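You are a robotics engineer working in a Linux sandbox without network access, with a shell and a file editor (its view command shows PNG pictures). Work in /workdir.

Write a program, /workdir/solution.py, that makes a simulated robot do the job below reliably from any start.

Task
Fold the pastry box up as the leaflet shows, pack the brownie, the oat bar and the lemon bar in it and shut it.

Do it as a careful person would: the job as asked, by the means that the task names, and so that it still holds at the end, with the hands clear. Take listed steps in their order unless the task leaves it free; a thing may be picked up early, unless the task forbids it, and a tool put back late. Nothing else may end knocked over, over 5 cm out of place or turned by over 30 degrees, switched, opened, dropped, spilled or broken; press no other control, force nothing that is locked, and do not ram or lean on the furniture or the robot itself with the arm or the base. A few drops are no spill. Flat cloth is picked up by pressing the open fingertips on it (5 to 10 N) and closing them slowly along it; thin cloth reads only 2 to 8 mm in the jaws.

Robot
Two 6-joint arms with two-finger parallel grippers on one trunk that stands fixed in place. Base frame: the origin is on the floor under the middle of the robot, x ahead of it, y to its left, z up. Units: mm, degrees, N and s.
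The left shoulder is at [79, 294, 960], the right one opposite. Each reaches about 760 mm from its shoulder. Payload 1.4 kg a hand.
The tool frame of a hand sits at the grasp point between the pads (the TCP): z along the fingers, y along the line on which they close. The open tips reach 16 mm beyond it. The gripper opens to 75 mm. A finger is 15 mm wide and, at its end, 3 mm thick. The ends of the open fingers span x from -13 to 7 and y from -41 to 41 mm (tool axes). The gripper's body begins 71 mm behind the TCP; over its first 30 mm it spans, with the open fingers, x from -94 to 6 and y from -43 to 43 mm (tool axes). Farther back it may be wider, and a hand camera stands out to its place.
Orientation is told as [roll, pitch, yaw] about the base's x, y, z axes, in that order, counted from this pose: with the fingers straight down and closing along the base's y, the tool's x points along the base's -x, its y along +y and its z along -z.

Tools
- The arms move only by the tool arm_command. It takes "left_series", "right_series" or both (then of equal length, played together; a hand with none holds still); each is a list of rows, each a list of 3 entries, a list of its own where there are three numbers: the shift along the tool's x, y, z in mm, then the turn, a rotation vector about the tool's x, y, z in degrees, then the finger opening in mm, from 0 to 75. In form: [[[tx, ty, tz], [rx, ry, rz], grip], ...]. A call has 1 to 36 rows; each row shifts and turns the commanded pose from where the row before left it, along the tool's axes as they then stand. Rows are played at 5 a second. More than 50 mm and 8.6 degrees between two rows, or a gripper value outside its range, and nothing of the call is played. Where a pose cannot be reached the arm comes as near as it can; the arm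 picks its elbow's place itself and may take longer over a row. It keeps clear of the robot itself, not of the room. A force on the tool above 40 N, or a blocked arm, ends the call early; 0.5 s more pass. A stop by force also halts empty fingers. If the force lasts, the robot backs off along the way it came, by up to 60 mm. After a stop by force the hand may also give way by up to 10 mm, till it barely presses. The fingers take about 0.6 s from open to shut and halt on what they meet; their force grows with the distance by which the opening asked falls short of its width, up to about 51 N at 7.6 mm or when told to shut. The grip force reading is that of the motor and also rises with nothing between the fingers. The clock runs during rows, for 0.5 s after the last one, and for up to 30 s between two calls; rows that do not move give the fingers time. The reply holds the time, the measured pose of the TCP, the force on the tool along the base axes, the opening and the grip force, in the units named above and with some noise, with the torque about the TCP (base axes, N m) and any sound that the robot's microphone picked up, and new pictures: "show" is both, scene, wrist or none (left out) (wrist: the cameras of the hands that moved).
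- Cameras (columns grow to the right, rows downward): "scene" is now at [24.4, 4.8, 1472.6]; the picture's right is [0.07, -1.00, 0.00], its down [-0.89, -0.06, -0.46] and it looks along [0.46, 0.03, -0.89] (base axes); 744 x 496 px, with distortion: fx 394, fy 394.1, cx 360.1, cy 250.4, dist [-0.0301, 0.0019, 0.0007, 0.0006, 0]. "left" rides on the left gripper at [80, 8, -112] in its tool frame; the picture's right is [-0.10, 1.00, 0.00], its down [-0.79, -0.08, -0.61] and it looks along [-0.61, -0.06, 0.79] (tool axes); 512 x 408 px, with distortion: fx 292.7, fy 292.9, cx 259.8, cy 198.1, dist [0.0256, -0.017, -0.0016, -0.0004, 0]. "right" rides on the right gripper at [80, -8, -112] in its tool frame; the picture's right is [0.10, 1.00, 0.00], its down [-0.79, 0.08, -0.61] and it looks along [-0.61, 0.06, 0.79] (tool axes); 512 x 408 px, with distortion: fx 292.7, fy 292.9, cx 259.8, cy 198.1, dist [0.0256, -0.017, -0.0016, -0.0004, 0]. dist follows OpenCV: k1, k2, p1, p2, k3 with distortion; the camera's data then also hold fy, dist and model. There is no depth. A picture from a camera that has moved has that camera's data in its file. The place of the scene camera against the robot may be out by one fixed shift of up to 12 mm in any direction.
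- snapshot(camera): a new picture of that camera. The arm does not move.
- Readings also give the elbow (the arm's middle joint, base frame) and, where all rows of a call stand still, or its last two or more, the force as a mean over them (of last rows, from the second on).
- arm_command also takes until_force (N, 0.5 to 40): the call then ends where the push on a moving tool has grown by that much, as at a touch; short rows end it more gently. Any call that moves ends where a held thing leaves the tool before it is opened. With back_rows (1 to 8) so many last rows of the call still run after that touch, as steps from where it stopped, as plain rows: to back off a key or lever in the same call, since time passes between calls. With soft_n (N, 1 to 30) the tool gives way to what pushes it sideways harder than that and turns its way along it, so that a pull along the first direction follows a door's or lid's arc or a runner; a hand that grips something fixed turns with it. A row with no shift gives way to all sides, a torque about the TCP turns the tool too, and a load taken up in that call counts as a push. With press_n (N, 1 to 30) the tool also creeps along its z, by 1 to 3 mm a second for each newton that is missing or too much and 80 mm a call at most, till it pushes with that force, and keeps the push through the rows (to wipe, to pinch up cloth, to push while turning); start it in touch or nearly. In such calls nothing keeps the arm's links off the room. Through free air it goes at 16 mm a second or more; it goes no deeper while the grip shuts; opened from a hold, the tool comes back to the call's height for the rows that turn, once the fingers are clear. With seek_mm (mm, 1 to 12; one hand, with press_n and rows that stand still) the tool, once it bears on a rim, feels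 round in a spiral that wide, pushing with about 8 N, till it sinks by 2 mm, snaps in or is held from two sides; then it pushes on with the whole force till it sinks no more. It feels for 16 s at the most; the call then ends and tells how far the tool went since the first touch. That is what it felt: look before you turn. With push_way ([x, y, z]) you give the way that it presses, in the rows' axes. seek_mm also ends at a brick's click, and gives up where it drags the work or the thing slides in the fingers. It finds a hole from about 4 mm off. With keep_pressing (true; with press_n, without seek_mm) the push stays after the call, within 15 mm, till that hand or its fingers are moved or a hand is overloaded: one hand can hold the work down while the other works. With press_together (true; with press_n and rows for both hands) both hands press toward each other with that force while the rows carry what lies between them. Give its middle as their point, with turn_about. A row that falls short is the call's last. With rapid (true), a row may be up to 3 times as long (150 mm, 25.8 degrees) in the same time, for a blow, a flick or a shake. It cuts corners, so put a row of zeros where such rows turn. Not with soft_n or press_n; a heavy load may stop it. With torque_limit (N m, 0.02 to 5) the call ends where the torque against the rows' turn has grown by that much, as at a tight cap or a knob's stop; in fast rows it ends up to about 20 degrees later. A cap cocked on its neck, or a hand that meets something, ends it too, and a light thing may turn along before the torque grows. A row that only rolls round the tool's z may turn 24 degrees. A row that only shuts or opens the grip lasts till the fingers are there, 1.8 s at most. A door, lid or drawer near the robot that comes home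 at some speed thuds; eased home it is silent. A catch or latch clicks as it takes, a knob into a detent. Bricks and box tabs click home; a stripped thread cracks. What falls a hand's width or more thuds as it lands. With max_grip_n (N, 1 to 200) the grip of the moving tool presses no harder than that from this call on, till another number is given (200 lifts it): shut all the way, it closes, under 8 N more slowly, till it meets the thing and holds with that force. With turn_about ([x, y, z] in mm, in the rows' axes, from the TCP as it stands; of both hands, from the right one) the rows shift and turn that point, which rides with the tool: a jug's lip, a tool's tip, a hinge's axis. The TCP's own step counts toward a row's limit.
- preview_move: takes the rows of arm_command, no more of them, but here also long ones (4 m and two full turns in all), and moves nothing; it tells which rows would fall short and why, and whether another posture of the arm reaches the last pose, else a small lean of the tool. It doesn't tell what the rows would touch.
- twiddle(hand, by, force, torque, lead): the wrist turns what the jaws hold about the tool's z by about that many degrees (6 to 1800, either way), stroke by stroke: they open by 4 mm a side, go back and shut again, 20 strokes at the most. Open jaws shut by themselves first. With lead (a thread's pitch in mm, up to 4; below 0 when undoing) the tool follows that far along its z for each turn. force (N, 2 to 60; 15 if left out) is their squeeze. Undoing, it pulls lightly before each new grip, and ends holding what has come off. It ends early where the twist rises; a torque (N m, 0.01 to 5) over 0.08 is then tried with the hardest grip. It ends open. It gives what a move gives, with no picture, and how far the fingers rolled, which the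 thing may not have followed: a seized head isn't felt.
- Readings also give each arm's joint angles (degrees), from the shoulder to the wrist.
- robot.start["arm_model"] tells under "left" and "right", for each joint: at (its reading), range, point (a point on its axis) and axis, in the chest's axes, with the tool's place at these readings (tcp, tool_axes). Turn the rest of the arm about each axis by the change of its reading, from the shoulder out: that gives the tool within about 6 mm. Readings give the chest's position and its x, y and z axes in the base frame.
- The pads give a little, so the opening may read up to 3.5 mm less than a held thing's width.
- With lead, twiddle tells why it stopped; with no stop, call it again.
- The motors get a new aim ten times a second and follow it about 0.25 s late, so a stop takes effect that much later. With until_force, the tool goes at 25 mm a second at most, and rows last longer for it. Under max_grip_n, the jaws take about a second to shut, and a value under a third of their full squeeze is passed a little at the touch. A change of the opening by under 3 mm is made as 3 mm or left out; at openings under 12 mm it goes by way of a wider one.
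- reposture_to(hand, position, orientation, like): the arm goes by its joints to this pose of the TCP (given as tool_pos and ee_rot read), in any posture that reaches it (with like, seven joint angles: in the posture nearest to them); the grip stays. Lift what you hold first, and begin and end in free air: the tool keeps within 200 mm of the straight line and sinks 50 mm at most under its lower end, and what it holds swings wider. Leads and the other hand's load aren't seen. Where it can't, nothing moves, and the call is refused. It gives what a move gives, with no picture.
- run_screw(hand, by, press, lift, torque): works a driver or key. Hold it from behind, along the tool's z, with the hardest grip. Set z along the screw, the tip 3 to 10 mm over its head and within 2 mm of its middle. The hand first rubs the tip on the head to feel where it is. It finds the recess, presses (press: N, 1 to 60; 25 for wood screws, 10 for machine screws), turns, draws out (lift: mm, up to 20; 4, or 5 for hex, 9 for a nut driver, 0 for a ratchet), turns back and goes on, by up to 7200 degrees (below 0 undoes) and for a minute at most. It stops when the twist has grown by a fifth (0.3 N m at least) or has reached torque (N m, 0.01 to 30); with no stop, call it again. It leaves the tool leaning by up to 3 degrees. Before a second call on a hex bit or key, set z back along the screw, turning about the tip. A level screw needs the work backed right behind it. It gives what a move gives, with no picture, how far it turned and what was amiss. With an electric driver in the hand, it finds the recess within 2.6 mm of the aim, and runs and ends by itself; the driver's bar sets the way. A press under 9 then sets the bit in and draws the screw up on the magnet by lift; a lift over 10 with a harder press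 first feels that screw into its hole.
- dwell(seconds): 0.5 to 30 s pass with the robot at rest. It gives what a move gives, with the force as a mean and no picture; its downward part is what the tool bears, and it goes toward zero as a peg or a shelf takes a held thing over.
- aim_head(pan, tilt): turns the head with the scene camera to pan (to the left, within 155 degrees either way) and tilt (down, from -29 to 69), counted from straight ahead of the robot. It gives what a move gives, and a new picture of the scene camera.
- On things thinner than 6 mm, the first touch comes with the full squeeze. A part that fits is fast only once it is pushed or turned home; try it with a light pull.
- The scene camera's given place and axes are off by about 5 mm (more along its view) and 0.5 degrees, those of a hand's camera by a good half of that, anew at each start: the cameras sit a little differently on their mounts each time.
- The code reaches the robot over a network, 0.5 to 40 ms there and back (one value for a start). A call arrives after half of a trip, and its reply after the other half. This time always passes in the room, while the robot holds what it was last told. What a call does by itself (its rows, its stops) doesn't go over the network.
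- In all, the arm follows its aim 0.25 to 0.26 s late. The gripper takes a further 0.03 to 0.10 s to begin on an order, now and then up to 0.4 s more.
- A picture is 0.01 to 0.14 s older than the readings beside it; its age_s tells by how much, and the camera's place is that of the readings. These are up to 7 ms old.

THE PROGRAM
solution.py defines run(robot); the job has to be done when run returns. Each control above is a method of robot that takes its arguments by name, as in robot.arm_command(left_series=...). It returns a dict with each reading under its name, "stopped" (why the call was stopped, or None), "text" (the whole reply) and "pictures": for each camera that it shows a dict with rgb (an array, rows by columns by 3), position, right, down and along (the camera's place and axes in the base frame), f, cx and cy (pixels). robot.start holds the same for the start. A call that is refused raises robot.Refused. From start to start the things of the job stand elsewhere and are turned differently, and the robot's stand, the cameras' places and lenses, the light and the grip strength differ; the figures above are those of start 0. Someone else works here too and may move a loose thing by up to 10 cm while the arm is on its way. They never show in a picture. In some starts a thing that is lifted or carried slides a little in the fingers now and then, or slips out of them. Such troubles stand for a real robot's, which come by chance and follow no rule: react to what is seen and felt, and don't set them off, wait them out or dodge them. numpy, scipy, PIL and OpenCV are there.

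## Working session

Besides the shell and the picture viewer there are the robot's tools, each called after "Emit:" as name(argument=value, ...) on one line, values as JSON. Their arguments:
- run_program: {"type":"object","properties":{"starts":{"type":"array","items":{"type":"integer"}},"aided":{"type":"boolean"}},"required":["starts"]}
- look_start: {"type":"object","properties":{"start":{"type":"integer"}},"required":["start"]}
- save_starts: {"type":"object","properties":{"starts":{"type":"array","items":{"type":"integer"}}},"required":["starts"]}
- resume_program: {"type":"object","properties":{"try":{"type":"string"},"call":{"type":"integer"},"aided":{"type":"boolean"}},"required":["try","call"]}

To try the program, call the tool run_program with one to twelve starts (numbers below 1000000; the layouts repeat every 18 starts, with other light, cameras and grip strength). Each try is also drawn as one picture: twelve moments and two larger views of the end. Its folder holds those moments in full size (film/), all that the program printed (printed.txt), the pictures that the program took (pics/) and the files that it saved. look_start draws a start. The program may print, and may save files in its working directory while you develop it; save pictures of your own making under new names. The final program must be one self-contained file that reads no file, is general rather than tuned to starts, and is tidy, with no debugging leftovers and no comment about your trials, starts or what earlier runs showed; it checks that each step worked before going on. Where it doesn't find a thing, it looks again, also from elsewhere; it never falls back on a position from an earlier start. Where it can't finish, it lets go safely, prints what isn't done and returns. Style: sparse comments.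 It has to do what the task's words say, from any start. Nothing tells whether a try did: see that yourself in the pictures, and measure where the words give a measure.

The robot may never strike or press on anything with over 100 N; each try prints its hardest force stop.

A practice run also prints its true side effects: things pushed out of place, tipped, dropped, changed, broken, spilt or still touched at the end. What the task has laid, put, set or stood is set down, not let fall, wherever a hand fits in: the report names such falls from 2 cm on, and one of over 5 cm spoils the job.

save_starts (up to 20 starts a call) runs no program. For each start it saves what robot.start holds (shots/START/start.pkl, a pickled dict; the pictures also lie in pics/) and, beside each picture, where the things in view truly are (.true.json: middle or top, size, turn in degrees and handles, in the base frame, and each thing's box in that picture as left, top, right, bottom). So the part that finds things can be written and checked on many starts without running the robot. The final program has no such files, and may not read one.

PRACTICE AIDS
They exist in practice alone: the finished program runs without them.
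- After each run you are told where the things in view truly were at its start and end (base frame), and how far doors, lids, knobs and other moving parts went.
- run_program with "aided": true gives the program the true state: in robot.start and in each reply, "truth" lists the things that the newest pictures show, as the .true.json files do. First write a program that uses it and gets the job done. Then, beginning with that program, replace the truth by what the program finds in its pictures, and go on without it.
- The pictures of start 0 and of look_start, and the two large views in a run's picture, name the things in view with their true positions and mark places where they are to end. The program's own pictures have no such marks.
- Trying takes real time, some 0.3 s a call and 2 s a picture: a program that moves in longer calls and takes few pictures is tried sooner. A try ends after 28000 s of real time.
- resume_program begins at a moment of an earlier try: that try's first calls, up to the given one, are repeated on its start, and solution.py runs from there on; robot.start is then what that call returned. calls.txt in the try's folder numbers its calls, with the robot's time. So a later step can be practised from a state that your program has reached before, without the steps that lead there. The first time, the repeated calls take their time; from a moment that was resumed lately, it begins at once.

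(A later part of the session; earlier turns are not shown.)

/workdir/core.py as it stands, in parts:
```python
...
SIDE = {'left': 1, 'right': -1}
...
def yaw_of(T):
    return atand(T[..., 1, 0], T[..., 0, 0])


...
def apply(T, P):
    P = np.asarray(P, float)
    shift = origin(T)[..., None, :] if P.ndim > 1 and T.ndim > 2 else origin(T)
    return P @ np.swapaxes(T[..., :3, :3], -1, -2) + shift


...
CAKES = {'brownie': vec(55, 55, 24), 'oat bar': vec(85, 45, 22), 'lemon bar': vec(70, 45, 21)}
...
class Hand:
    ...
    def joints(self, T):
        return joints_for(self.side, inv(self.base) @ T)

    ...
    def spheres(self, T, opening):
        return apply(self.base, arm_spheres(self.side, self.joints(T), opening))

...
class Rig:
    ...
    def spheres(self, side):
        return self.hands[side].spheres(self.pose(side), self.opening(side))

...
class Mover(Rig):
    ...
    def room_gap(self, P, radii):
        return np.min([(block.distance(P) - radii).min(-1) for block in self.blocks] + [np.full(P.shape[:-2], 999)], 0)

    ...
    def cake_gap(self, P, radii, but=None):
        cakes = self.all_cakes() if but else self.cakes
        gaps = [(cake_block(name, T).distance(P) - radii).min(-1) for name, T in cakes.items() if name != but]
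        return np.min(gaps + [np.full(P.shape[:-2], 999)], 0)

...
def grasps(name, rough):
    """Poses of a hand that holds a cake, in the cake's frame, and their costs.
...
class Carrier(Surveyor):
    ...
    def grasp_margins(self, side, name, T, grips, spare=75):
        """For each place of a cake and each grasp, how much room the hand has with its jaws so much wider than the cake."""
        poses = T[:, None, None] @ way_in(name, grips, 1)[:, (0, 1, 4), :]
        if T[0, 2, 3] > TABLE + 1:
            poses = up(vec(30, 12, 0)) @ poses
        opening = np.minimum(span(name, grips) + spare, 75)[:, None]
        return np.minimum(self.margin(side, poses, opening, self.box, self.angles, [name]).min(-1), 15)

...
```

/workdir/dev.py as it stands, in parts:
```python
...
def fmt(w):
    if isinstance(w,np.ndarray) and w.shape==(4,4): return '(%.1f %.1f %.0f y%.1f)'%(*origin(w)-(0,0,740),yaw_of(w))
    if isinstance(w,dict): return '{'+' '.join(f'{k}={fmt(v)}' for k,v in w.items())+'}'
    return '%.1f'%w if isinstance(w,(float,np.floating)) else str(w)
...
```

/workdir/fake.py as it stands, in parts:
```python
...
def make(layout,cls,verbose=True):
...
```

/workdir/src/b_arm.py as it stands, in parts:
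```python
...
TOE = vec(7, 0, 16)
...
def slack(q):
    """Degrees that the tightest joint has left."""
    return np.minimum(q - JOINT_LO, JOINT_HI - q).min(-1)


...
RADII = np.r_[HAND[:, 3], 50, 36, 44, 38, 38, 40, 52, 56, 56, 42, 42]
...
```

```bash
cd /workdir && cat src/f_rig.py; cat t9.py; cat dry.sh; cat fake.py
```

```text
# ---------------------------------------------------------------- moving the robot

class Stopped(Failed):
    pass


class Slipped(Failed):
    pass


def read_pose(reading, side):
    R = Rotation.from_euler('xyz', reading[side + '_ee_rot'], degrees=True).as_matrix()
    return frame(reading[side + '_tool_pos'], R) @ DOWN


class Hand:
    """Keeps an arm's aim and translates between true and read poses."""
    # Unknowns: joint offsets, joint give under weight, the arm's base, the camera's mount.
    USUAL = np.array([0] * 6 + [0.03, 0.12, 0.32, 0.05] + [0, 0, 0, 0.15, -0.5] + [0] * 6, float)
    SPREAD = np.array([1, 1, 1, 2.5, 2.5, 2.5] + [0.05, 0.12, 0.12, 0.15] + [14, 12, 5, 0.4, 0.5] + [3, 3, 5, 0.3, 0.3, 0.3])

    def __init__(self, side, reading):
        self.side = side
        self.command = read_pose(reading, side)
        self.lens = inv(self.command) @ View(reading['pictures'][side]).told
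        self.grip = float(np.clip(reading[side + '_opening'], 0, 75))
        self.shots, self.tips = [], []
        self.adopt(np.zeros(len(self.SPREAD)))

    def adopt(self, errors):
        self.errors = errors
        x = errors + self.USUAL
        root = frame(shoulder_of(self.side))
        self.offset, self.flex = x[:6], np.r_[0, x[6:10], 0]
        self.base = root @ nudge(np.r_[x[10:15], 0]) @ inv(root)
        self.mount = self.lens @ nudge(x[15:])

    def bend(self, q):
        return self.offset + self.flex * gravity_levers(self.side, q)

    def joints(self, T):
        return joints_for(self.side, inv(self.base) @ T)

    def pose(self, q):
        return self.base @ skeleton(self.side, q)[0]

    def true(self, read):
        q = joints_for(self.side, read)
        return self.pose(q + self.bend(q))

    def as_read(self, T):
        q = self.joints(T)
        if (q[..., 2] < FORE_BEND + 3).any():
            raise Failed(f'the {self.side} hand cannot reach that far')
        return skeleton(self.side, q - self.bend(q - self.bend(q)))[0]

    def leaning(self, T, force, point):
        """The aim at which the soft joints hold the tool at T while its point presses with that force."""
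        def place(q):
            return origin(self.pose(q) @ frame(point))

        q = self.joints(T)
        torque = vec(*(((place(q + d) - place(q)) * force).sum(-1) for d in np.eye(6) * 0.01)) / math.radians(10)
        self.as_read(T)
        return self.pose(q + JOINT_GIVE * torque)

    def spheres(self, T, opening):
        return apply(self.base, arm_spheres(self.side, self.joints(T), opening))

    @property
    def aim(self):
        return self.true(self.command)


class Rig:
    def __init__(self, robot):
        self.robot, self.reading = robot, robot.start
        self.hands = {side: Hand(side, robot.start) for side in SIDE}
        self.head_shift, self.head_error = np.eye(4), np.eye(4)
        self.heard = ''

    def pose(self, side):
        return self.hands[side].true(read_pose(self.reading, side))

    def opening(self, side):
        return self.reading[side + '_opening']

    def squeeze(self, side):
        return self.reading[side + '_gripper_force']

    def spheres(self, side):
        return self.hands[side].spheres(self.pose(side), self.opening(side))

    def play(self, paths, grips=None, carrying=False, **options):
        """Plays true poses, one a row; a grip is one number or one a row. Short lists stay at their last entry."""
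        paths = {side: join(path) for side, path in paths.items()}
        grips = {side: np.atleast_1d((grips or {}).get(side, hand.grip)).clip(0, 75) for side, hand in self.hands.items()}
        count = max(len(a) for a in (*paths.values(), *grips.values()))

        def filled(a):
            return a[np.arange(count).clip(0, len(a) - 1)]

        aims = {side: filled(paths.get(side, join(hand.aim))) for side, hand in self.hands.items()}
        grips = {side: filled(grips[side]) for side in SIDE}
        if arm_gap(*(self.hands[side].spheres(aims[side], grips[side]) for side in SIDE)).min() < -3:
            raise Failed('the arms would meet')
        commands = {side: self.hands[side].as_read(aims[side]) for side in SIDE}
        sides, done = list(paths), 0
        for _ in range(count + 3):
            done = self.play_some(sides, commands, grips, done, options)
            why = self.reading['stopped']
            if why:
                self.forget_aims(paths)
                if 'left the tool' not in why:
                    raise Stopped(why)
                if carrying:
                    raise Slipped(why)
                sides, done = list(SIDE), min(done, count - 1)
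            if done >= count:
                return

    def play_some(self, sides, commands, grips, first, options):
        """Sends one call's worth of rows from first on, and tells with which row to go on."""
        series, source = {side: [] for side in sides}, []
        last = {side: self.hands[side].command for side in sides}
        for i in range(first, len(commands[sides[0]])):
            parts = max(steps_between(last[side], commands[side][i], 49, 8.5) for side in sides)
            if source and len(source) + parts > 36:
                break
            for side in sides:
                way = blend(last[side], commands[side][i], np.arange(parts + 1) / parts)
                series[side] += [[list(d[:3]), list(d[3:]), float(grips[side][i])] for d in twist(inv(way[:-1]) @ way[1:])]
                last[side] = commands[side][i]
            source += [i] * parts
        self.reading = self.robot.arm_command(**{side + '_series': series[side] for side in sides}, **options)
        self.heard += self.reading.get('heard') or ''
        row = re.search(r'row (\d+)', self.reading['stopped'] or '')
        i = source[min(int(row[1]), len(source)) - 1] if row else source[-1]
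        for side in sides:
            self.hands[side].command, self.hands[side].grip = commands[side][i], float(grips[side][i])
        return i + 1

    def forget_aims(self, moved):
        """A stop sets both aims to where the hands are; those that were moving get theirs anew."""
        for side, hand in self.hands.items():
            hand.command = read_pose(self.reading, side)
        for side in moved:
            with contextlib.suppress(Failed):
                self.reposture(side)

    def reposture(self, side):
        command = self.hands[side].command
        orientation = Rotation.from_matrix((command @ DOWN)[:3, :3]).as_euler('xyz', degrees=True)
        try:
            self.reading = self.robot.reposture_to(hand=side, position=list(origin(command)), orientation=list(orientation),
                                                   like=self.reading[side + '_joint angles'])
            why = self.reading['stopped']
        except self.robot.Refused as refusal:
            why = refusal
        if why:
            self.forget_aims(())
            raise Failed(f'the {side} hand is held back: {why}')

    def go(self, side, path, grip=None, force=None, point=TIP, **options):
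        """Moves one hand; force is what its point is to press with."""
        path = path if force is None else self.hands[side].leaning(path, force, point)
        self.play({side: path}, None if grip is None else {side: grip}, **options)

    def set_grip(self, side, opening, rows=3, **options):
        self.go(side, self.hands[side].aim, [opening] * rows, **options)

    def wait(self, seconds):
        self.reading = self.robot.dwell(seconds=seconds)
        self.heard += self.reading.get('heard') or ''

    def settle(self, side):
        """In free air: brings a hand that was held back onto its aim."""
        distance, angle = apart(self.hands[side].command, read_pose(self.reading, side))
        if distance > 6 or angle > 2:
            self.reposture(side)

    def view(self, camera):
        view = View(self.reading['pictures'][camera])
        view.arms = [self.spheres(side) for side in SIDE]
        if camera == 'scene':
            view.T = self.head_shift @ view.told @ self.head_error
        else:
            view.read, view.slop = read_pose(self.reading, camera), 2.5
            view.T = self.pose(camera) @ self.hands[camera].mount
        return view

    def look(self, camera):
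        self.reading = {**self.reading, 'pictures': self.robot.snapshot(camera=camera)['pictures']}
        return self.view(camera)

    def turn_head(self, pan, tilt):
        self.reading = self.robot.aim_head(pan=pan, tilt=tilt)
        return self.view('scene')


# ---------------------------------------------------------------- keeping clear
# A margin is zero where something gets too tight; it counts about one for each millimetre to spare.

ROOMY = 25
ARMS_APART = 35


class Mover(Rig):
    """Knows where things stand and moves the hands round them."""
    setbacks = 0

    def __init__(self, robot):
        super().__init__(robot)
        self.table, self.blocks, self.cakes, self.box, self.angles = np.eye(4), [], {}, None, {}
        self.packed, self.load = {}, None
        self.busy = {}  # hands at work, each with the way that it has to go back along before it lets go, if any

    def whim(self, shape):
        """Random costs, so that what has just failed is tried another way."""
        return np.random.default_rng(self.setbacks).uniform(0, 4 * min(self.setbacks, 3), shape)

    def all_cakes(self):
        return {**self.cakes, **{name: self.box @ T for name, T in self.packed.items()}}

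    def room_gap(self, P, radii):
        return np.min([(block.distance(P) - radii).min(-1) for block in self.blocks] + [np.full(P.shape[:-2], 999)], 0)

    def inland(self, P):
        return apply(inv(self.table), P)[..., 1]

    def cake_gap(self, P, radii, but=None):
        cakes = self.all_cakes() if but else self.cakes
        gaps = [(cake_block(name, T).distance(P) - radii).min(-1) for name, T in cakes.items() if name != but]
        return np.min(gaps + [np.full(P.shape[:-2], 999)], 0)

    def margin(self, side, T, opening=0, box=None, angles=None, touch=(), other=None, tips=False):
        """How much room an arm has. Its fingers may meet the panels or the cake in touch, its very tips all panels."""
        hand = self.hands[side]
        q = hand.joints(T)
        read = q - hand.bend(q)
        panels = {} if box is None else {name: box @ pose for name, pose in unfold(angles).items()
                                         if (apply(pose, PANELS[name].outline)[..., 2] > 8).any() or (origin(box)[..., 2] > TABLE + 5).any()}
        shape = np.broadcast_shapes(q.shape[:-1], np.shape(opening), *(p.shape[:-2] for p in panels.values()),
                                    () if other is None else other.shape[:-2])
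        margin = np.broadcast_to(3 * (slack(read) - 2), shape).copy()
        ok = margin > -20
        margin[~ok] -= 60

        def each(a, axes):
            return np.broadcast_to(a, shape + np.shape(a)[np.ndim(a) - axes:])[ok]

        if not ok.any():
            return margin
        S = apply(hand.base, arm_spheres(side, each(q, 1), each(opening, 0)))
        believed = arm_spheres(side, each(read, 1), each(opening, 0))
        cake = next((name for name in touch if name in CAKES), None)
        first = 0 if tips else TIPS
        gaps = [margin[ok], self.room_gap(S, RADII) - 8, 2 * self.cake_gap(S, RADII, cake) - 4,
                3 * (S[:, FINGERS:, 2] - RADII[FINGERS:] - TABLE - CARD).min(1)]
        if tips:
            gaps.append(1.5 * (S[:, :FINGERS, 2] - RADII[:FINGERS] - TABLE - CARD).min(1))
        elif not cake:
            gaps.append(np.where(S[:, :2, 2] < TABLE + 9, self.inland(S[:, :2]) - 6, 999).min(1))
        for block, P, spare in ((CHEST, S, 3), (CHEST, believed, 11), (NECK, believed, 15), (SHOULDERS[side], believed, 15)):
            gaps.append(2 * ((block.distance(P[:, :-3]) - RADII[:-3]).min(1) - spare))
        for name, pose in panels.items():
            start = FINGERS if name in touch else first
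            block = Block(each(pose, 2), PANELS[name].low, PANELS[name].high)
            gaps.append(3 * (block.distance(S[:, start:-4]) - RADII[start:-4]).min(1))
        if other is not None:
            gaps.append(arm_gap(S, each(other, 2)) - ARMS_APART)
        margin[ok] = np.min(gaps, 0)
        return margin

    def free_margin(self, side, T, opening):
        margin = self.margin(side, T, opening, self.box, self.angles, self.load[1:2] if self.load else (), self.spheres(OTHER[side]), True)
        return np.minimum(margin, self.load_margin(T)) if self.load else margin

    def find_way(self, start, goal, margin, travel, spread, bias=0):
        """A path of numbers from start to goal that keeps its margin, with the margin at each point.

        travel tells how many millimetres a step in the numbers comes to.
        """
        ends = margin(np.array([start, goal]))
        length = travel(goal - start)

        def ways(x, count):
            t = np.linspace(0, 1, count)[:, None]
            bumps = np.stack([np.interp(t, (0, 0.25, 0.75, 1), k) for k in ((0, 1, 0, 0), (0, 0, 1, 0))])
            return start + t * (goal - start) + (x.reshape(len(x), 2, 1, -1) * bumps).sum(1)

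        def lack(way):
            gone = np.cumsum(travel(np.diff(way, axis=1, prepend=way[:, :1])), 1)
            left = gone[:, -1:] - gone
            wanted = np.minimum(ROOMY, np.minimum(ends[0] - 2 + 0.3 * gone, ends[1] - 2 + 0.3 * left))
            return np.maximum(wanted - margin(way), 0), gone[:, -1]

        def score(x):
            short, gone = lack(ways(x, count))
            return -short.max(1) - short.mean(1) - (gone - length) / 100

        best, dense = np.zeros(2 * len(start)), int(length / 8) + 30
        for count, wide in ((int(length / 30) + 12, 0.6), (int(length / 15) + 20, 1.5), (dense, 1)):
            if lack(ways(best[None], dense))[0].max() < (3 if wide < 1 else 12):
                break
            centre = np.tile(bias * np.ones(len(start)), 2) if wide != 1 else best
            best, _ = search(score, centre, np.tile(spread, 2) * wide, 100, 14, enough=-3)
        way = ways(best[None], dense)[0]
        margins = margin(way)
        if margins.min() < min(0, ends.min() - 6):
            raise Failed('found no free way')
        return way, margins

    def paced(self, way, margins, travel, fastest=45):
        """Picks rows from a dense path: short ones where it is tight."""
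        tight = np.min([np.pad(margins, 3, 'edge')[i:i + len(margins)] for i in range(7)], 0)
        clock = np.cumsum(travel(np.diff(way, axis=0, prepend=way[:1])) / np.clip(1.4 * tight, 10, fastest) + 1e-6)
        ticks = np.linspace(0, clock[-1], math.ceil(clock[-1]) + 1)[1:]
        return np.array([np.interp(ticks, clock, column) for column in way.T]).T

    def fly(self, side, T, opening=None):
        """Takes a free hand to T."""
        hand = self.hands[side]
        opening = hand.grip if opening is None else opening
        if opening < hand.grip - 3.5:
            self.narrow(side, opening)

        def travel(dq):
            return norm(dq * (8, 6, 7, 5, 4.5, 5))

        way, margins = self.find_way(hand.joints(hand.aim), hand.joints(T), lambda q: self.free_margin(side, hand.pose(q), hand.grip),
                                     travel, vec(14, 14, 16, 22, 14, 20), vec(0, -4, -5, 9, 0, 0))
        path = join(hand.pose(self.paced(way, margins, travel)), T, T)
        self.go(side, path, [hand.grip] * (len(path) - 2) + [opening], carrying=bool(self.load))
        self.settle(side)

    def narrow(self, side, opening):
        """Closes empty jaws, once they are clear of what they held."""
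        hand, wide = self.hands[side], self.hands[side].grip
        for attempt in range(3):
            margins = self.free_margin(side, hand.aim, np.linspace(wide, opening, 12))
            if attempt or margins.min() < min(20, margins[0] - 3):
                self.withdraw(side, 25)
            self.set_grip(side, opening, max_grip_n=200)
            if self.opening(side) < opening + (3 if opening else 1.2):
                return
            self.set_grip(side, wide)
        raise Failed(f'something is caught in the {side} hand')

    def within_reach(self, side, way):
        """A path as far as the hand can follow it."""
        q = self.hands[side].joints(way)
        return way[:max(np.cumprod(slack(q - self.hands[side].bend(q)) > 0.5).sum(), 1)]

    def withdraw(self, side, distance):
        """Draws a hand back along its fingers."""
        self.go(side, self.within_reach(side, back_off(self.hands[side].aim, np.linspace(0, distance, int(distance / 12) + 2))))
        self.busy.pop(side, None)

    def stand_aside(self, side, points=None, avoid=None, card=None):
        """Parks a free hand where it hides none of the points, away from the arm's spheres in avoid and the points in card."""
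        hand = self.hands[side]
        bearing, radius, height, pitch = combinations(np.arange(-80, 71, 10), (150, 210, 280), (190, 250, 330), (0, 25)).T
        tips = shoulder_of(side) * (1, 1, 0) + vec(radius * cosd(bearing), radius * sind(bearing), TABLE + height)
        T = join(hand.aim, tip_at(tips, bearing, pitch))
        S = hand.spheres(T, 30)
        cost = 3 * np.maximum(ROOMY + 5 - self.free_margin(side, T, 30), 0) + norm(S - S[0]).mean(1) / 40
        cost[0] -= 8
        if avoid is not None:
            cost += 2 * np.maximum(ARMS_APART + 45 - arm_gap(S[:, None], avoid.reshape(-1, len(RADII), 3)).min(1), 0)
        if card is not None:
            cost += 2 * np.maximum(40 - (norm(S[:, :, None] - card[::3]).min(-1) - RADII).min(-1), 0)
        if points is not None:
            cost += [100 * hidden_by(centres, origin(self.eye), points).mean() for centres in S]
        if cost.argmin():
            self.fly(side, T[cost.argmin()], 0)
from fake import *
print(origin(way_in('lemon bar',grasps('lemon bar',True)[0][-1]))[::3], origin(way_in('lemon bar',grasps('lemon bar',True)[0][0]))[::3])
for lay in (0,4,5,7,9,10,11,12,13,16):
    J=make(lay,Job); print(lay,[n for n in J.cakes if J.far_off(n)]); t=time.time()
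    for k in range(8):
        if not any(J.park(name) for name in J.nearest_first() if J.far_off(name)): break
    print('->',[n for n in J.cakes if J.far_off(n)],time.time()-t)
#!/bin/bash
export OMP_NUM_THREADS=1 OPENBLAS_NUM_THREADS=1
printf "%s\n" ${@:-$(seq 0 17)} | xargs -P2 -I{} sh -c 'python3 t2.py {} > dry/{}.txt 2>&1'
for i in ${@:-$(seq 0 17)}; do echo $i $(grep -c slide dry/$i.txt)s $(grep -c drag dry/$i.txt)d $(grep -c carry dry/$i.txt)c $(grep -c 'rake ' dry/$i.txt)t $(grep -c limit dry/$i.txt)L $(grep -c FAILED dry/$i.txt)F $(tail -2 dry/$i.txt | cut -c1-70); done
# kinematic stand-in for the robot: checks planning and reach on all layouts
import sys,pickle,time,core
from core import *
import dev
from dev import fmt
class Fake:
    class Refused(Exception): pass
    def __init__(s):
        s.start=pickle.load(open('/workdir/shots/0/start.pkl','rb')); s.r=dict(s.start); s.T={k:read_pose(s.start,k) for k in SIDE}; s.n=0; s.rows=0; s.held={}; s.put('left',tip_at(vec(250,380,950),15)); s.put('right',tip_at(vec(200,-170,950),43)); s.start=dict(s.r)
    def put(s,k,T):
        s.T[k]=T; s.r[k+'_tool_pos']=origin(T); s.r[k+'_ee_rot']=Rotation.from_matrix((T@DOWN)[:3,:3]).as_euler('xyz',degrees=True); s.r['stopped']=None
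    def arm_command(s,**a):
        s.n+=1
        for k in SIDE:
            for t,r,g in a.get(k+'_series',[]):
                s.put(k,s.T[k]@nudge(np.r_[t,r])); s.r[k+'_opening']=max(g,s.held.get(k,2.5)); s.r[k+'_gripper_force']=10; s.r[k+'_ft_force']=[0,0,14]; s.rows+=1
                sl=slack(joints_for(k,s.T[k]))
                if sl<0: print('   !! limit',k,round(sl,1),joints_for(k,s.T[k]))
        s.r['heard']='click, click'; return dict(s.r)
    def dwell(s,seconds): s.n+=1; return dict(s.r)
def make(layout,cls,verbose=True):
    L=pickle.load(open('/workdir/layouts.pkl','rb'))[layout]
    class F(cls):
        def observe(s,loose=None,views=(),guesses=()): s.clear_view(apply(s.box,surface(s.angles,60)))
        def make_sure(s,side): pass
        calibrated_at=None
        def look(s,c): return None
        def follow(s): pass
        def narrow(s,side,o): s.set_grip(side,o)
        def has_come_to(s,*a): return True
        def come_to(s,side,name,T,o): s.stand_aside(OTHER[side],avoid=s.hands[side].spheres(T,o)); s.fly(side,T,o); s.robot.held={side:CAKES[name][1]} if o else {}
        def lose(s,name): pass
        def seek_cakes(s): pass
        def set_down(s,*a): cls.set_down(s,*a); s.robot.held={}
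        def approach(s,side,T,opening,*a,**k): s.robot.held[side]=9 if a==(45,) and opening==30 else 2.5; cls.approach(s,side,T,opening,*a,**k)
        def note(s,*w):
            if verbose and w[0] not in ('pinched','squeezed','clamped','turned','pressed','lifted','wall','gripped','lowered','closing','seated','rubbed'): print(' ',*map(fmt,w),flush=True)
    J=F(Fake()); J.box,J.table,J.leaflet,J.cakes=L['box'],L['table'],L['leaflet'],dict(L['cakes']); J.blocks=furniture(J.table)+[leaflet_block(J.leaflet)]; J.eye=frame((24,5,1472))
    for h in J.hands.values(): h.lens=np.eye(4)
    return J
Hand.leaning=lambda s,T,force,point: T+0*frame(force)
_seat=Seat.do
def seat(s,job,*a):
    try: _seat(s,job,*a)
    except Failed as e:
        if 'missed the top' not in str(e): raise
    job.angles=s.after; return {}
Seat.do=seat
def state(lay,i,verbose=True):
    J=make(lay,Job,verbose); J.box,J.angles,J.cakes,J.packed,T,g=pickle.load(open('/workdir/dry/%d_%d.pkl'%(lay,i),'rb'))
    for k in SIDE: J.robot.put(k,T[k]); J.hands[k].command=T[k]; J.hands[k].grip=g[k]; J.robot.r[k+'_opening']=g[k]
    J.reading=dict(J.robot.r); return J
```

```bash
cd /workdir && cat > t9.py <<'E'
from fake import *
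J=make(11,Job)
print({k:fmt(v) for k,v in J.cakes.items()}, fmt(J.leaflet), fmt(J.box), fmt(J.table))
print(CAKES)
name='lemon bar'
grips,eff=grasps(name,True)
for side in SIDE:
    m=J.grasp_margins(side,name,J.cakes[name][None],grips)[0]
    for i in np.argsort(-m)[:5]:
        T=J.cakes[name]@grips[i]; q=J.hands[side].joints(T)
        print(side,i,len(grips),m[i].round(1),'yaw',yaw_of(T).round(),'toe',apply(T,TOE),'q',q,'slack',slack(q).round(1))
    for i in range(len(grips)-6,len(grips)):
        T=J.cakes[name]@grips[i]; q=J.hands[side].joints(T)
        S=J.hands[side].spheres(T,75)
        print('   L',side,i,m[i].round(1),'yaw',yaw_of(T).round(),'toe',apply(T,TOE),'q',q,'slack',slack(q).round(1),'room',J.room_gap(S,RADII).round(1), J.cake_gap(S,RADII,name).round(1))
E
python3 t9.py; cat src/b_arm.py
```

```text
{'brownie': '(556.0 -71.0 0 y-90.0)', 'oat bar': '(645.0 -12.0 0 y-67.0)', 'lemon bar': '(715.0 154.0 0 y72.0)'} (455.2 367.7 0 y-47.7) (326.0 161.0 0 y47.0) (193.0 97.0 0 y-46.8)
{'brownie': array([55., 55., 24.]), 'oat bar': array([85., 45., 22.]), 'lemon bar': array([70., 45., 21.])}
left 55 56 -3.5 yaw 162.0 toe [706.  156.9 749. ] q [11.3 67.4 66.6 -8.4 84.4 -3.7] slack 36.6
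left 54 56 -9.9 yaw 162.0 toe [709. 156. 745.] q [11.5 71.3 55.7  3.6 84.9 -4. ] slack 25.7
left 53 56 -17.5 yaw 162.0 toe [712.6 154.8 745. ] q [11.7 79.8 34.4 22.4 85.5 -4.4] slack 4.4
left 29 56 -205.5 yaw -136.0 toe [713.2 140.9 749. ] q [ 23.2  90.4 -15.1  47.5 138.7  54. ] slack -45.1
left 24 56 -224.9 yaw -136.0 toe [715.2 144.2 745. ] q [ 21.7  89.6 -21.3  51.  134.   55.1] slack -51.3
   L left 50 -843.3 yaw -18.0 toe [717.4 153.2 745. ] q [  13.2   90.1 -205.3  120.5   93.1  176.4] slack -235.3 room 173.8 299.6
   L left 51 -919.8 yaw -18.0 toe [721. 152. 745.] q [  13.4   91.2 -230.5  125.3   93.4  176.8] slack -260.5 room 164.9 286.8
   L left 52 -982.3 yaw -18.0 toe [724.  151.1 749. ] q [  13.5   92.  -251.   129.6   93.6  177.2] slack -281.0 room 144.5 279.7
   L left 53 -17.5 yaw 162.0 toe [712.6 154.8 745. ] q [11.7 79.8 34.4 22.4 85.5 -4.4] slack 4.4 room -9.5 81.1
   L left 54 -9.9 yaw 162.0 toe [709. 156. 745.] q [11.5 71.3 55.7  3.6 84.9 -4. ] slack 25.7 room -1.9 80.9
   L left 55 -3.5 yaw 162.0 toe [706.  156.9 749. ] q [11.3 67.4 66.6 -8.4 84.4 -3.7] slack 36.6 room 4.5 82.0
right 29 56 -264.3 yaw -136.0 toe [713.2 140.9 749. ] q [ 32.3  92.6 -35.5  19.7  80.3  -6.7] slack -65.5
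right 28 56 -278.4 yaw -122.0 toe [710.2 135.2 749. ] q [ 29.6  92.3 -40.2  22.9  67.  -17.1] slack -70.2
right 24 56 -307.9 yaw -136.0 toe [715.2 144.2 745. ] q [ 32.6  91.5 -49.9  25.8  81.2  -7.3] slack -79.9
right 27 56 -316.6 yaw -108.0 toe [707.3 130.2 749. ] q [ 27.4  91.7 -53.   29.5  54.8 -29.4] slack -83.0
right 23 56 -319.7 yaw -122.0 toe [711.7 138.5 745. ] q [ 30.3  91.3 -53.8  28.9  69.1 -18.5] slack -83.8
   L right 50 -1077.6 yaw -18.0 toe [717.4 153.2 745. ] q [  29.8   89.6 -287.7  110.1   58.9 -141.6] slack -317.7 room 210.2 60.9
   L right 51 -1143.7 yaw -18.0 toe [721. 152. 745.] q [  28.8   90.6 -309.5  115.4   56.  -145.7] slack -339.5 room 186.5 17.5
   L right 52 -1198.6 yaw -18.0 toe [724.  151.1 749. ] q [  28.    91.3 -327.7  120.3   53.8 -149.4] slack -357.7 room 170.8 -10.8
   L right 53 -495.4 yaw 162.0 toe [712.6 154.8 745. ] q [  40.4   89.  -113.4   50.9  126.1   49.6] slack -143.4 room 219.3 268.2
   L right 54 -457.6 yaw 162.0 toe [709. 156. 745.] q [  41.8   90.1 -100.7   45.8  131.3   48. ] slack -130.7 room 218.1 268.5
   L right 55 -428.4 yaw 162.0 toe [706.  156.9 749. ] q [ 42.9  90.8 -90.8  41.3 135.5  46.1] slack -120.8 room 218.5 269.3
# ---------------------------------------------------------------- the arms

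DOWN = np.diag([-1.0, 1, -1, 1])
JOINT_LO = vec(-148, -88, 30, -88, 2, -118)
JOINT_HI = vec(173, 118, 175, 88, 178, 118)
JOINT_GIVE = vec(0.3, 0.19, 0.24, 3.0, 3.3, 4.0)  # degrees for each N m
UPPER, FORE, FORE_BEND = 264.0, math.hypot(245, 60), atand(60, 245)
TIP = vec(1.5, 0, 16)
TOE = vec(7, 0, 16)


def attitude(yaw, pitch=0, roll=0):
    """Fingers down and the camera behind, heading yaw; pitch swings the tips ahead, roll to the left."""
    return turn(Z, yaw) @ turn(Y, -pitch) @ turn(X, roll) @ DOWN


def tip_at(p, yaw, pitch=0, roll=0, point=TIP):
    return frame(p) @ attitude(yaw, pitch, roll) @ frame(-point)


def back_off(T, distance):
    return T @ move(0, 0, -np.asarray(distance, float))


def shoulder_of(side):
    return vec(60, 300 * SIDE[side], 960)


def heading(side, p):
    d = p - shoulder_of(side)
    return atand(d[..., 1], d[..., 0])


def skeleton(side, q):
    """The tool's pose and the places of shoulder, elbow and both wrist joints."""
    s = SIDE[side]
    q0, q1, q2, q3, q4, q5 = np.moveaxis(q, -1, 0)[..., None]
    out = X * cosd(q0) - Y * s * sind(q0)
    across = Y * cosd(q0) + X * s * sind(q0)
    shoulder = shoulder_of(side) + 20 * out
    elbow = shoulder + UPPER * (out * sind(q1) + Z * cosd(q1))
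    a = q1 + q2 - FORE_BEND
    wrist = elbow + FORE * (out * sind(a) + Z * cosd(a))
    a = q1 + q2 + q3
    link, x0 = out * sind(a) + Z * cosd(a), out * cosd(a) - Z * sind(a)
    z = link * sind(q4) - s * across * cosd(q4)
    y0 = link * s * cosd(q4) + across * sind(q4)
    x, y = x0 * cosd(q5) - s * y0 * sind(q5), s * x0 * sind(q5) + y0 * cosd(q5)
    knuckle = wrist + 74 * link
    return frame(knuckle + 44 * x + 166.3 * z, np.stack([x, y, z], -1)), (shoulder, elbow, wrist, knuckle, x0, across)


def joints_for(side, T):
    """Joint angles for a tool pose; out of reach, the elbow's angle lies below its range."""
    s = SIDE[side]
    x, z = T[..., :3, 0], T[..., :3, 2]
    w = origin(T) - 44 * x - 166.3 * z - shoulder_of(side)
    az = atand(w[..., 1], w[..., 0])
    c, n = cosd(az), sind(az)
    x_out, x_across = x[..., 0] * c + x[..., 1] * n, x[..., 1] * c - x[..., 0] * n
    z_out, z_across = z[..., 0] * c + z[..., 1] * n, z[..., 1] * c - z[..., 0] * n
    pitch = wrap(atand(-z[..., 2], z_out) - 90) + 90
    swing = np.degrees(np.arcsin(np.clip(z_across, -1, 1)))
    r, h = np.hypot(w[..., 0], w[..., 1]) - 20 - 74 * cosd(pitch), w[..., 2] + 74 * sind(pitch)
    stretch = (r * r + h * h - UPPER ** 2 - FORE ** 2) / (2 * UPPER * FORE)
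    bend = np.degrees(np.arccos(np.clip(stretch, -1, 1)))
    q1 = atand(r, h) - atand(FORE * sind(bend), UPPER + FORE * cosd(bend))
    q2 = bend + FORE_BEND
    roll = atand(x_across * cosd(swing) - (x_out * cosd(pitch) - x[..., 2] * sind(pitch)) * sind(swing),
                 -x_out * sind(pitch) - x[..., 2] * cosd(pitch))
    return vec(-s * az, q1, q2 - 80 * np.maximum(stretch - 1, 0), pitch + 90 - q1 - q2, 90 + s * swing, -s * roll)


def slack(q):
    """Degrees that the tightest joint has left."""
    return np.minimum(q - JOINT_LO, JOINT_HI - q).min(-1)


def gravity_levers(side, q):
    """The weight's torque on each joint, in N m."""
    T, (shoulder, elbow, wrist, knuckle, x0, across) = skeleton(side, q)
    masses = [(12, (shoulder + elbow) / 2), (10, (elbow + wrist) / 2), (5, knuckle), (9, apply(T, (-40, 0, -105)))]
    pivots = [(shoulder, across), (elbow, across), (wrist, across), (knuckle, -SIDE[side] * x0)]
    torque = np.zeros(q.shape)
    for i, (p, axis) in enumerate(pivots):
        moment = sum(m * (c - p) for m, c in masses[i:])
        torque[..., i + 1] = (moment[..., 0] * axis[..., 1] - moment[..., 1] * axis[..., 0]) / 1000
    return torque


# Spheres (x, y, z, radius) that cover the hand, in the tool frame; a finger's y counts from its pad.
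FINGER = np.array([(1.5, 1, 12, 4), (-4, 2, 2, 7), (-1, 3, -12, 8), (-20, 3, -10, 8), (-3, 7, -30, 10), (-22, 7, -27, 10),
                   (-42, 7, -24, 10), (-7, 11, -54, 14), (-40, 11, -52, 14), (-62, 10, -42, 12), (-80, 11, -60, 14)], float)
PALM = np.array([(x, y, -86, 22) for x in (-13, -43, -73) for y in (-23, 23)]
                + [(-43, 0, z, 31) for z in (-110, -140, -170)] + [(-80, 0, -108, 18)]
                + [(10, 0, -125, 9), (35, 0, -125, 9), (60, 0, -125, 9), (87, 8, -121, 15), (87, -8, -121, 15)], float)
HAND = np.vstack([np.repeat(FINGER, 2, 0) * np.tile([(1, 1, 1, 1), (1, -1, 1, 1)], (len(FINGER), 1)), PALM])
JAW = np.r_[np.tile([0.5, -0.5], len(FINGER)), np.zeros(len(PALM))]
TIPS, FINGERS = 4, 2 * len(FINGER)
RADII = np.r_[HAND[:, 3], 50, 36, 44, 38, 38, 40, 52, 56, 56, 42, 42]


def arm_spheres(side, q, opening):
    """Centres of the spheres that cover a hand and its arm, fingertips first."""
    T, (shoulder, elbow, wrist, knuckle, x0, across) = skeleton(side, q)
    bulge = elbow + 60 * (sind(FORE_BEND) * (wrist - elbow) + cosd(FORE_BEND) * np.cross(wrist - elbow, across)) / FORE
    links = [knuckle - 72 * x0, knuckle] + [wrist + t * (bulge - wrist) for t in (0, 0.18, 0.36, 0.54, 0.74, 0.95)]
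    links += [shoulder + t * (elbow - shoulder) for t in (1, 0.72, 0.48)]
    hand = apply(T, HAND[:, :3] + (np.asarray(opening, float)[..., None] * JAW)[..., None] * Y)
    return np.concatenate([hand, np.stack(links, -2)], -2)


def arm_gap(a, b):
    """How far two arms keep from each other."""
    squares = (a * a).sum(-1)[..., None] + (b * b).sum(-1)[..., None, :] - 2 * a @ np.swapaxes(b, -1, -2)
    return (np.sqrt(np.maximum(squares, 0)) - RADII[:, None] - RADII).min((-1, -2))
```

Emit:
look_start(start=29)

```text
time: 0.0
left_tool_pos: [333.2, 211.5, 977.8]
left_ee_rot: [-0.2, 0.0, -0.1]
left_ft_force: [-0.1, -1.3, 0.1]
left_ft_torque: [0.05, 0.0, 0.01]
left_opening: 75.2
left_gripper_force: 0.0
left_joint angles: [15.5, 12.5, 0.0, 91.2, 76.2, 89.8, 15.4]
left_elbow: [134.1, 279.1, 1218.0]
right_tool_pos: [324.0, -80.3, 952.0]
right_ee_rot: [0.3, 0.0, 0.1]
right_ft_force: [0.4, 0.3, 0.5]
right_ft_torque: [-0.01, 0.02, 0.03]
right_opening: 75.2
right_gripper_force: 0.0
right_joint angles: [35.4, 23.5, 0.0, 82.5, 73.8, 89.7, 35.2]
right_elbow: [162.2, -227.1, 1202.2]
chest position: [-0.0, 0.1, 959.9]
chest axes: [[1.0, 0.0, 0.0], [0.0, 1.0, 0.0], [0.0, 0.0, 1.0]]
head pan, tilt: [-8.1, 57.7]
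pictures: runs/095_start29/pics/000_scene.png, runs/095_start29/pics/000_right.png, runs/095_start29/pics/000_left.png
```

View /workdir/runs/095_start29/pics/000_scene.png

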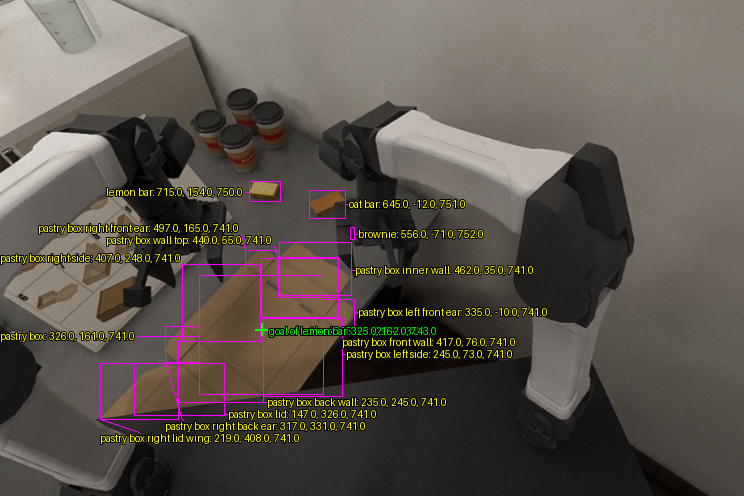

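```bash
cd /workdir && cat src/c_box.py
```

```text
# ---------------------------------------------------------------- the box
# The box frame stands on the table under the base's middle, with y toward the lid.

def mirrored(half):
    return half + [(-x, y) for x, y in half[::-1]]


class Panel:
    """A panel in its own frame: x along its crease, y out over it, z = 0 in the middle of the card."""

    def __init__(self, parent, at, facing, outline):
        self.parent = parent
        self.seat = move(*at, 0 if parent else CARD / 2) @ turn(Z, facing)
        outline = np.array(outline, np.float32)
        if cv2.contourArea(outline, oriented=True) < 0:
            outline = outline[::-1].copy()
        self.outline = np.c_[outline, np.zeros(len(outline))]
        self.low, self.high = self.outline.min(0) - Z * CARD / 2, self.outline.max(0) + Z * CARD / 2
        self.reach = self.high[1]
        hull = cv2.convexHull(outline)[:, 0].astype(float)
        self.normals = unit(np.roll(hull, -1, 0) - hull)[:, ::-1] * (1, -1)
        self.limits = (hull * self.normals).sum(1)

    def holds(self, P):
        return (P[..., :2] @ self.normals.T <= self.limits).all(-1)


def all_panels():
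    panels = {
        'base': Panel(None, (0, 0), 0, mirrored([(91.3, -96.7), (91.3, 96.7)])),
        'front': Panel('base', (0, -96.7), 180, mirrored([(92.8, 0), (92.8, 55.3)])),
        'top': Panel('front', (0, 55.3), 0, mirrored([(88.5, 0), (88.5, 6.5)])),
        'inner': Panel('top', (0, 6.5), 0, mirrored([(88.5, 0), (85.7, 53.5), (70, 53.5), (68, 56.5), (36, 56.5), (34, 53.5)])),
        'back': Panel('base', (0, 96.7), 0, mirrored([(91.5, 0), (91.5, 55.2)])),
        'lid': Panel('back', (0, 55.2), 0, mirrored([(86.8, 0), (86.8, 182.1)])),
        'flap': Panel('lid', (0, 182.1), 0, mirrored([(82.8, 0), (71.2, 47.6)]))}
    for name, s in (('near', -1), ('far', 1)):
        panels[name + ' side'] = Panel('base', (s * 91.3, 0), -90 * s, mirrored([(93.5, 0), (93.5, 55.3)]))
        for ear, t, end in (('front', s, 59.9), ('back', -s, 58.2)):
            corners = [(3.2, 0), (53.3, 0), (53.3, 38.5), (44, end), (3.2, end)]
            panels[f'{name} {ear} ear'] = Panel(name + ' side', (t * 93.5, 0), -90 * t, [(-t * x, y) for x, y in corners])
        corners = [(3.1, 0), (8.4, 11.8), (18.3, 24), (35.5, 36.2), (57.6, 47.4), (158.1, 47.4), (176.5, 0)]
        panels[name + ' wing'] = Panel('lid', (s * 86.8, 0), -90 * s, [(-s * x, y) for x, y in corners])
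    return panels


PANELS = all_panels()
NAMES = list(PANELS)


def tipped(tilt):
    """The tray tipped over its front edge."""
    return move(0, -98.2, 0) @ turn(X, tilt) @ move(0, 98.2, 0)


def unfold(angles):
    """Each panel's pose in the box frame."""
    poses = {None: tipped(angles.get('tilt', 0))}
    for name, panel in PANELS.items():
        poses[name] = poses[panel.parent] @ panel.seat @ turn(X, angles.get(name, 0))
    del poses[None]
    return poses


SIDES = ('far side', 'near side')
EARS = ('far front ear', 'near front ear', 'far back ear', 'near back ear')
FRONT_PANELS = ('front', 'top', 'inner', *EARS[:2])
WALLS = FRONT_PANELS + SIDES + EARS[2:]
WINGS = ('near wing', 'far wing')
LID_PANELS = ('back', 'lid', 'flap', *WINGS)


def locked(angles):
    return angles.get('top', 0) == 90


def shut(angles):
    return angles.get('back', 0) > 80 and angles.get('lid', 0) > 84


def hinge(angles, name):
    return unfold({**angles, name: 0})[name]


def with_children(names):
    family = set(names)
    for name, panel in PANELS.items():
        if panel.parent in family:
            family.add(name)
    return family


class Marks:
    """Points on panels, each with the direction across the edge or line that it lies on."""

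    def __init__(self, segments, spacing=4):
        rows = []
        for name, a, b in segments:
            way = unit(np.subtract(b, a, dtype=float))
            for t in np.arange(2.5, math.dist(a, b) - 2.4, spacing):
                rows.append((NAMES.index(name), *(a + t * way), 0, 1, way[1], -way[0], 0, 0, 0, 0, 1, 0))
        rows = np.array(rows)
        self.panel, self.local = rows[:, 0].astype(int), rows[:, 1:].reshape(-1, 3, 4)

    def placed(self, angles, pick=slice(None)):
        """The points, their directions and their panels' normals, in the box frame."""
        poses = np.array(list(unfold(angles).values()))
        return np.einsum('nij,nkj->kni', poses[self.panel[pick], :3], self.local[pick])


EDGES = Marks([(name, a[:2], b[:2]) for name, p in PANELS.items() for a, b in zip(p.outline, np.roll(p.outline, -1, 0))])


def blank_lines():
    """Slots, slits and creases, each in the frame of the panel that has to lie flat for it to show as a dark line."""
    flat = unfold({})
    for end, s in (('near', -1), ('far', 1)):
        for name, x0, y0, x1, y1 in (
                ('base', 36, -90, 70, -90), ('front', 0, -96.8, 88, -96.8), ('back', 0, 96.7, 88, 96.7), ('lid', 0, 151.9, 84, 151.9),
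                ('flap', 0, 334, 80, 334), (end + ' side', 91.3, -85, 91.3, 85), (end + ' wing', 86.8, 165, 86.8, 325),
                (end + ' front ear', 93.6, -97, 93.6, -149), (end + ' front ear', 98, -93.5, 143, -93.5),
                (end + ' back ear', 93.2, 97, 93.2, 147), (end + ' back ear', 98, 93.4, 143, 93.4)):
            yield name, *apply(inv(flat[name]), [(s * x0, y0, 0), (s * x1, y1, 0)])[:, :2]


LINES = Marks(blank_lines())


def lying(angles):
    return set(NAMES) - with_children(name for name, angle in angles.items() if abs(angle) > 3)


def surface(angles, spacing=25):
    """Points all over the card, in the box frame."""
    points = [EDGES.placed(angles, slice(None, None, spacing // 4))[0]]
    for name, T in unfold(angles).items():
        panel = PANELS[name]
        grid = lattice(*(np.arange(a + 2, b, 1.6 * spacing) for a, b in zip(panel.low[:2], panel.high)))
        points.append(apply(T, np.vstack([panel.outline, grid[panel.holds(grid)]])))
    return np.vstack(points)


def card_distance(eye, rays, angles):
    """How far along each ray from eye (box frame) it first meets the card."""
    first = np.full(len(rays), np.inf)
    for name, T in unfold(angles).items():
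        start, way = apply(inv(T), eye), rays @ T[:3, :3]
        for face in (CARD / 2, -CARD / 2):
            t = (face - start[2]) / np.where(abs(way[:, 2]) < 1e-9, 1e-9, way[:, 2])
            hit = (t > 0) & PANELS[name].holds(start + t[:, None] * way)
            first = np.where(hit, np.minimum(first, t), first)
    return first


def bare(angles, spots):
    """Those of the spots that lie on flat card with nothing over them."""
    eye, raised = vec(0, 50, 1e5), {name: angle for name, angle in angles.items() if abs(angle) > 3}
    return spots[abs(card_distance(eye, unit(spots - eye), raised) - norm(spots - eye)) < 0.5]


CAKES = {'brownie': vec(55, 55, 24), 'oat bar': vec(85, 45, 22), 'lemon bar': vec(70, 45, 21)}


# ---------------------------------------------------------------- the room

class Block:
    def __init__(self, T, low, high):
        self.T, self.into, self.low, self.high = T, inv(T), np.array(low, float), np.array(high, float)

    def distance(self, P):
        """Signed distance of points from the block."""
        beyond = abs(apply(self.into, P) - (self.high + self.low) / 2) - (self.high - self.low) / 2
        x, y, z = np.moveaxis(beyond, -1, 0)
        deepest = np.maximum(np.maximum(x, y), z)
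        return np.where(deepest < 0, deepest, np.sqrt(np.maximum(x, 0) ** 2 + np.maximum(y, 0) ** 2 + np.maximum(z, 0) ** 2))

    def hides(self, eye, P, rim=0):
        start = apply(self.into, eye)
        way = apply(self.into, P) - start + 1e-9
        a, b = (self.low - rim - start) / way, (self.high + rim - start) / way
        return np.minimum(a, b).max(-1).clip(0) < np.maximum(a, b).min(-1).clip(None, 1)


CHEST = Block(np.eye(4), (-100, -382, 797), (169, 382, 862))
NECK = Block(np.eye(4), (-70, -60, 860), (65, 60, 1600))
SHOULDERS = {side: Block(frame(shoulder_of(side)), (-48, -48, -100), (48, 48, 90)) for side in SIDE}
TABLE_SIZE = vec(1100, 700)
LEAFLET_SIZE, LEAFLET_LEAN = vec(420, 316), 33


def furniture(table):
    """What stands round the table, whose frame has x along its near edge to the right and y away from that edge."""
    half = TABLE_SIZE[0] / 2
    return [Block(table, (half, -2000, -700), (half + 500, 2000, 1500)),
            Block(table, (-half - 900, -2000, -700), (-half - 20, 2000, 330)),
            Block(table, (-half, 470, -100), (half, 1000, 150))]


def leaflet_block(foot):
    return Block(foot @ turn(X, 90 - LEAFLET_LEAN), (-LEAFLET_SIZE[0] / 2, 0, -150), (LEAFLET_SIZE[0] / 2, LEAFLET_SIZE[1], 0))


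def cake_block(name, T):
    return Block(T, CAKES[name] * (-0.5, -0.5, 0), CAKES[name] * (0.5, 0.5, 1))
```

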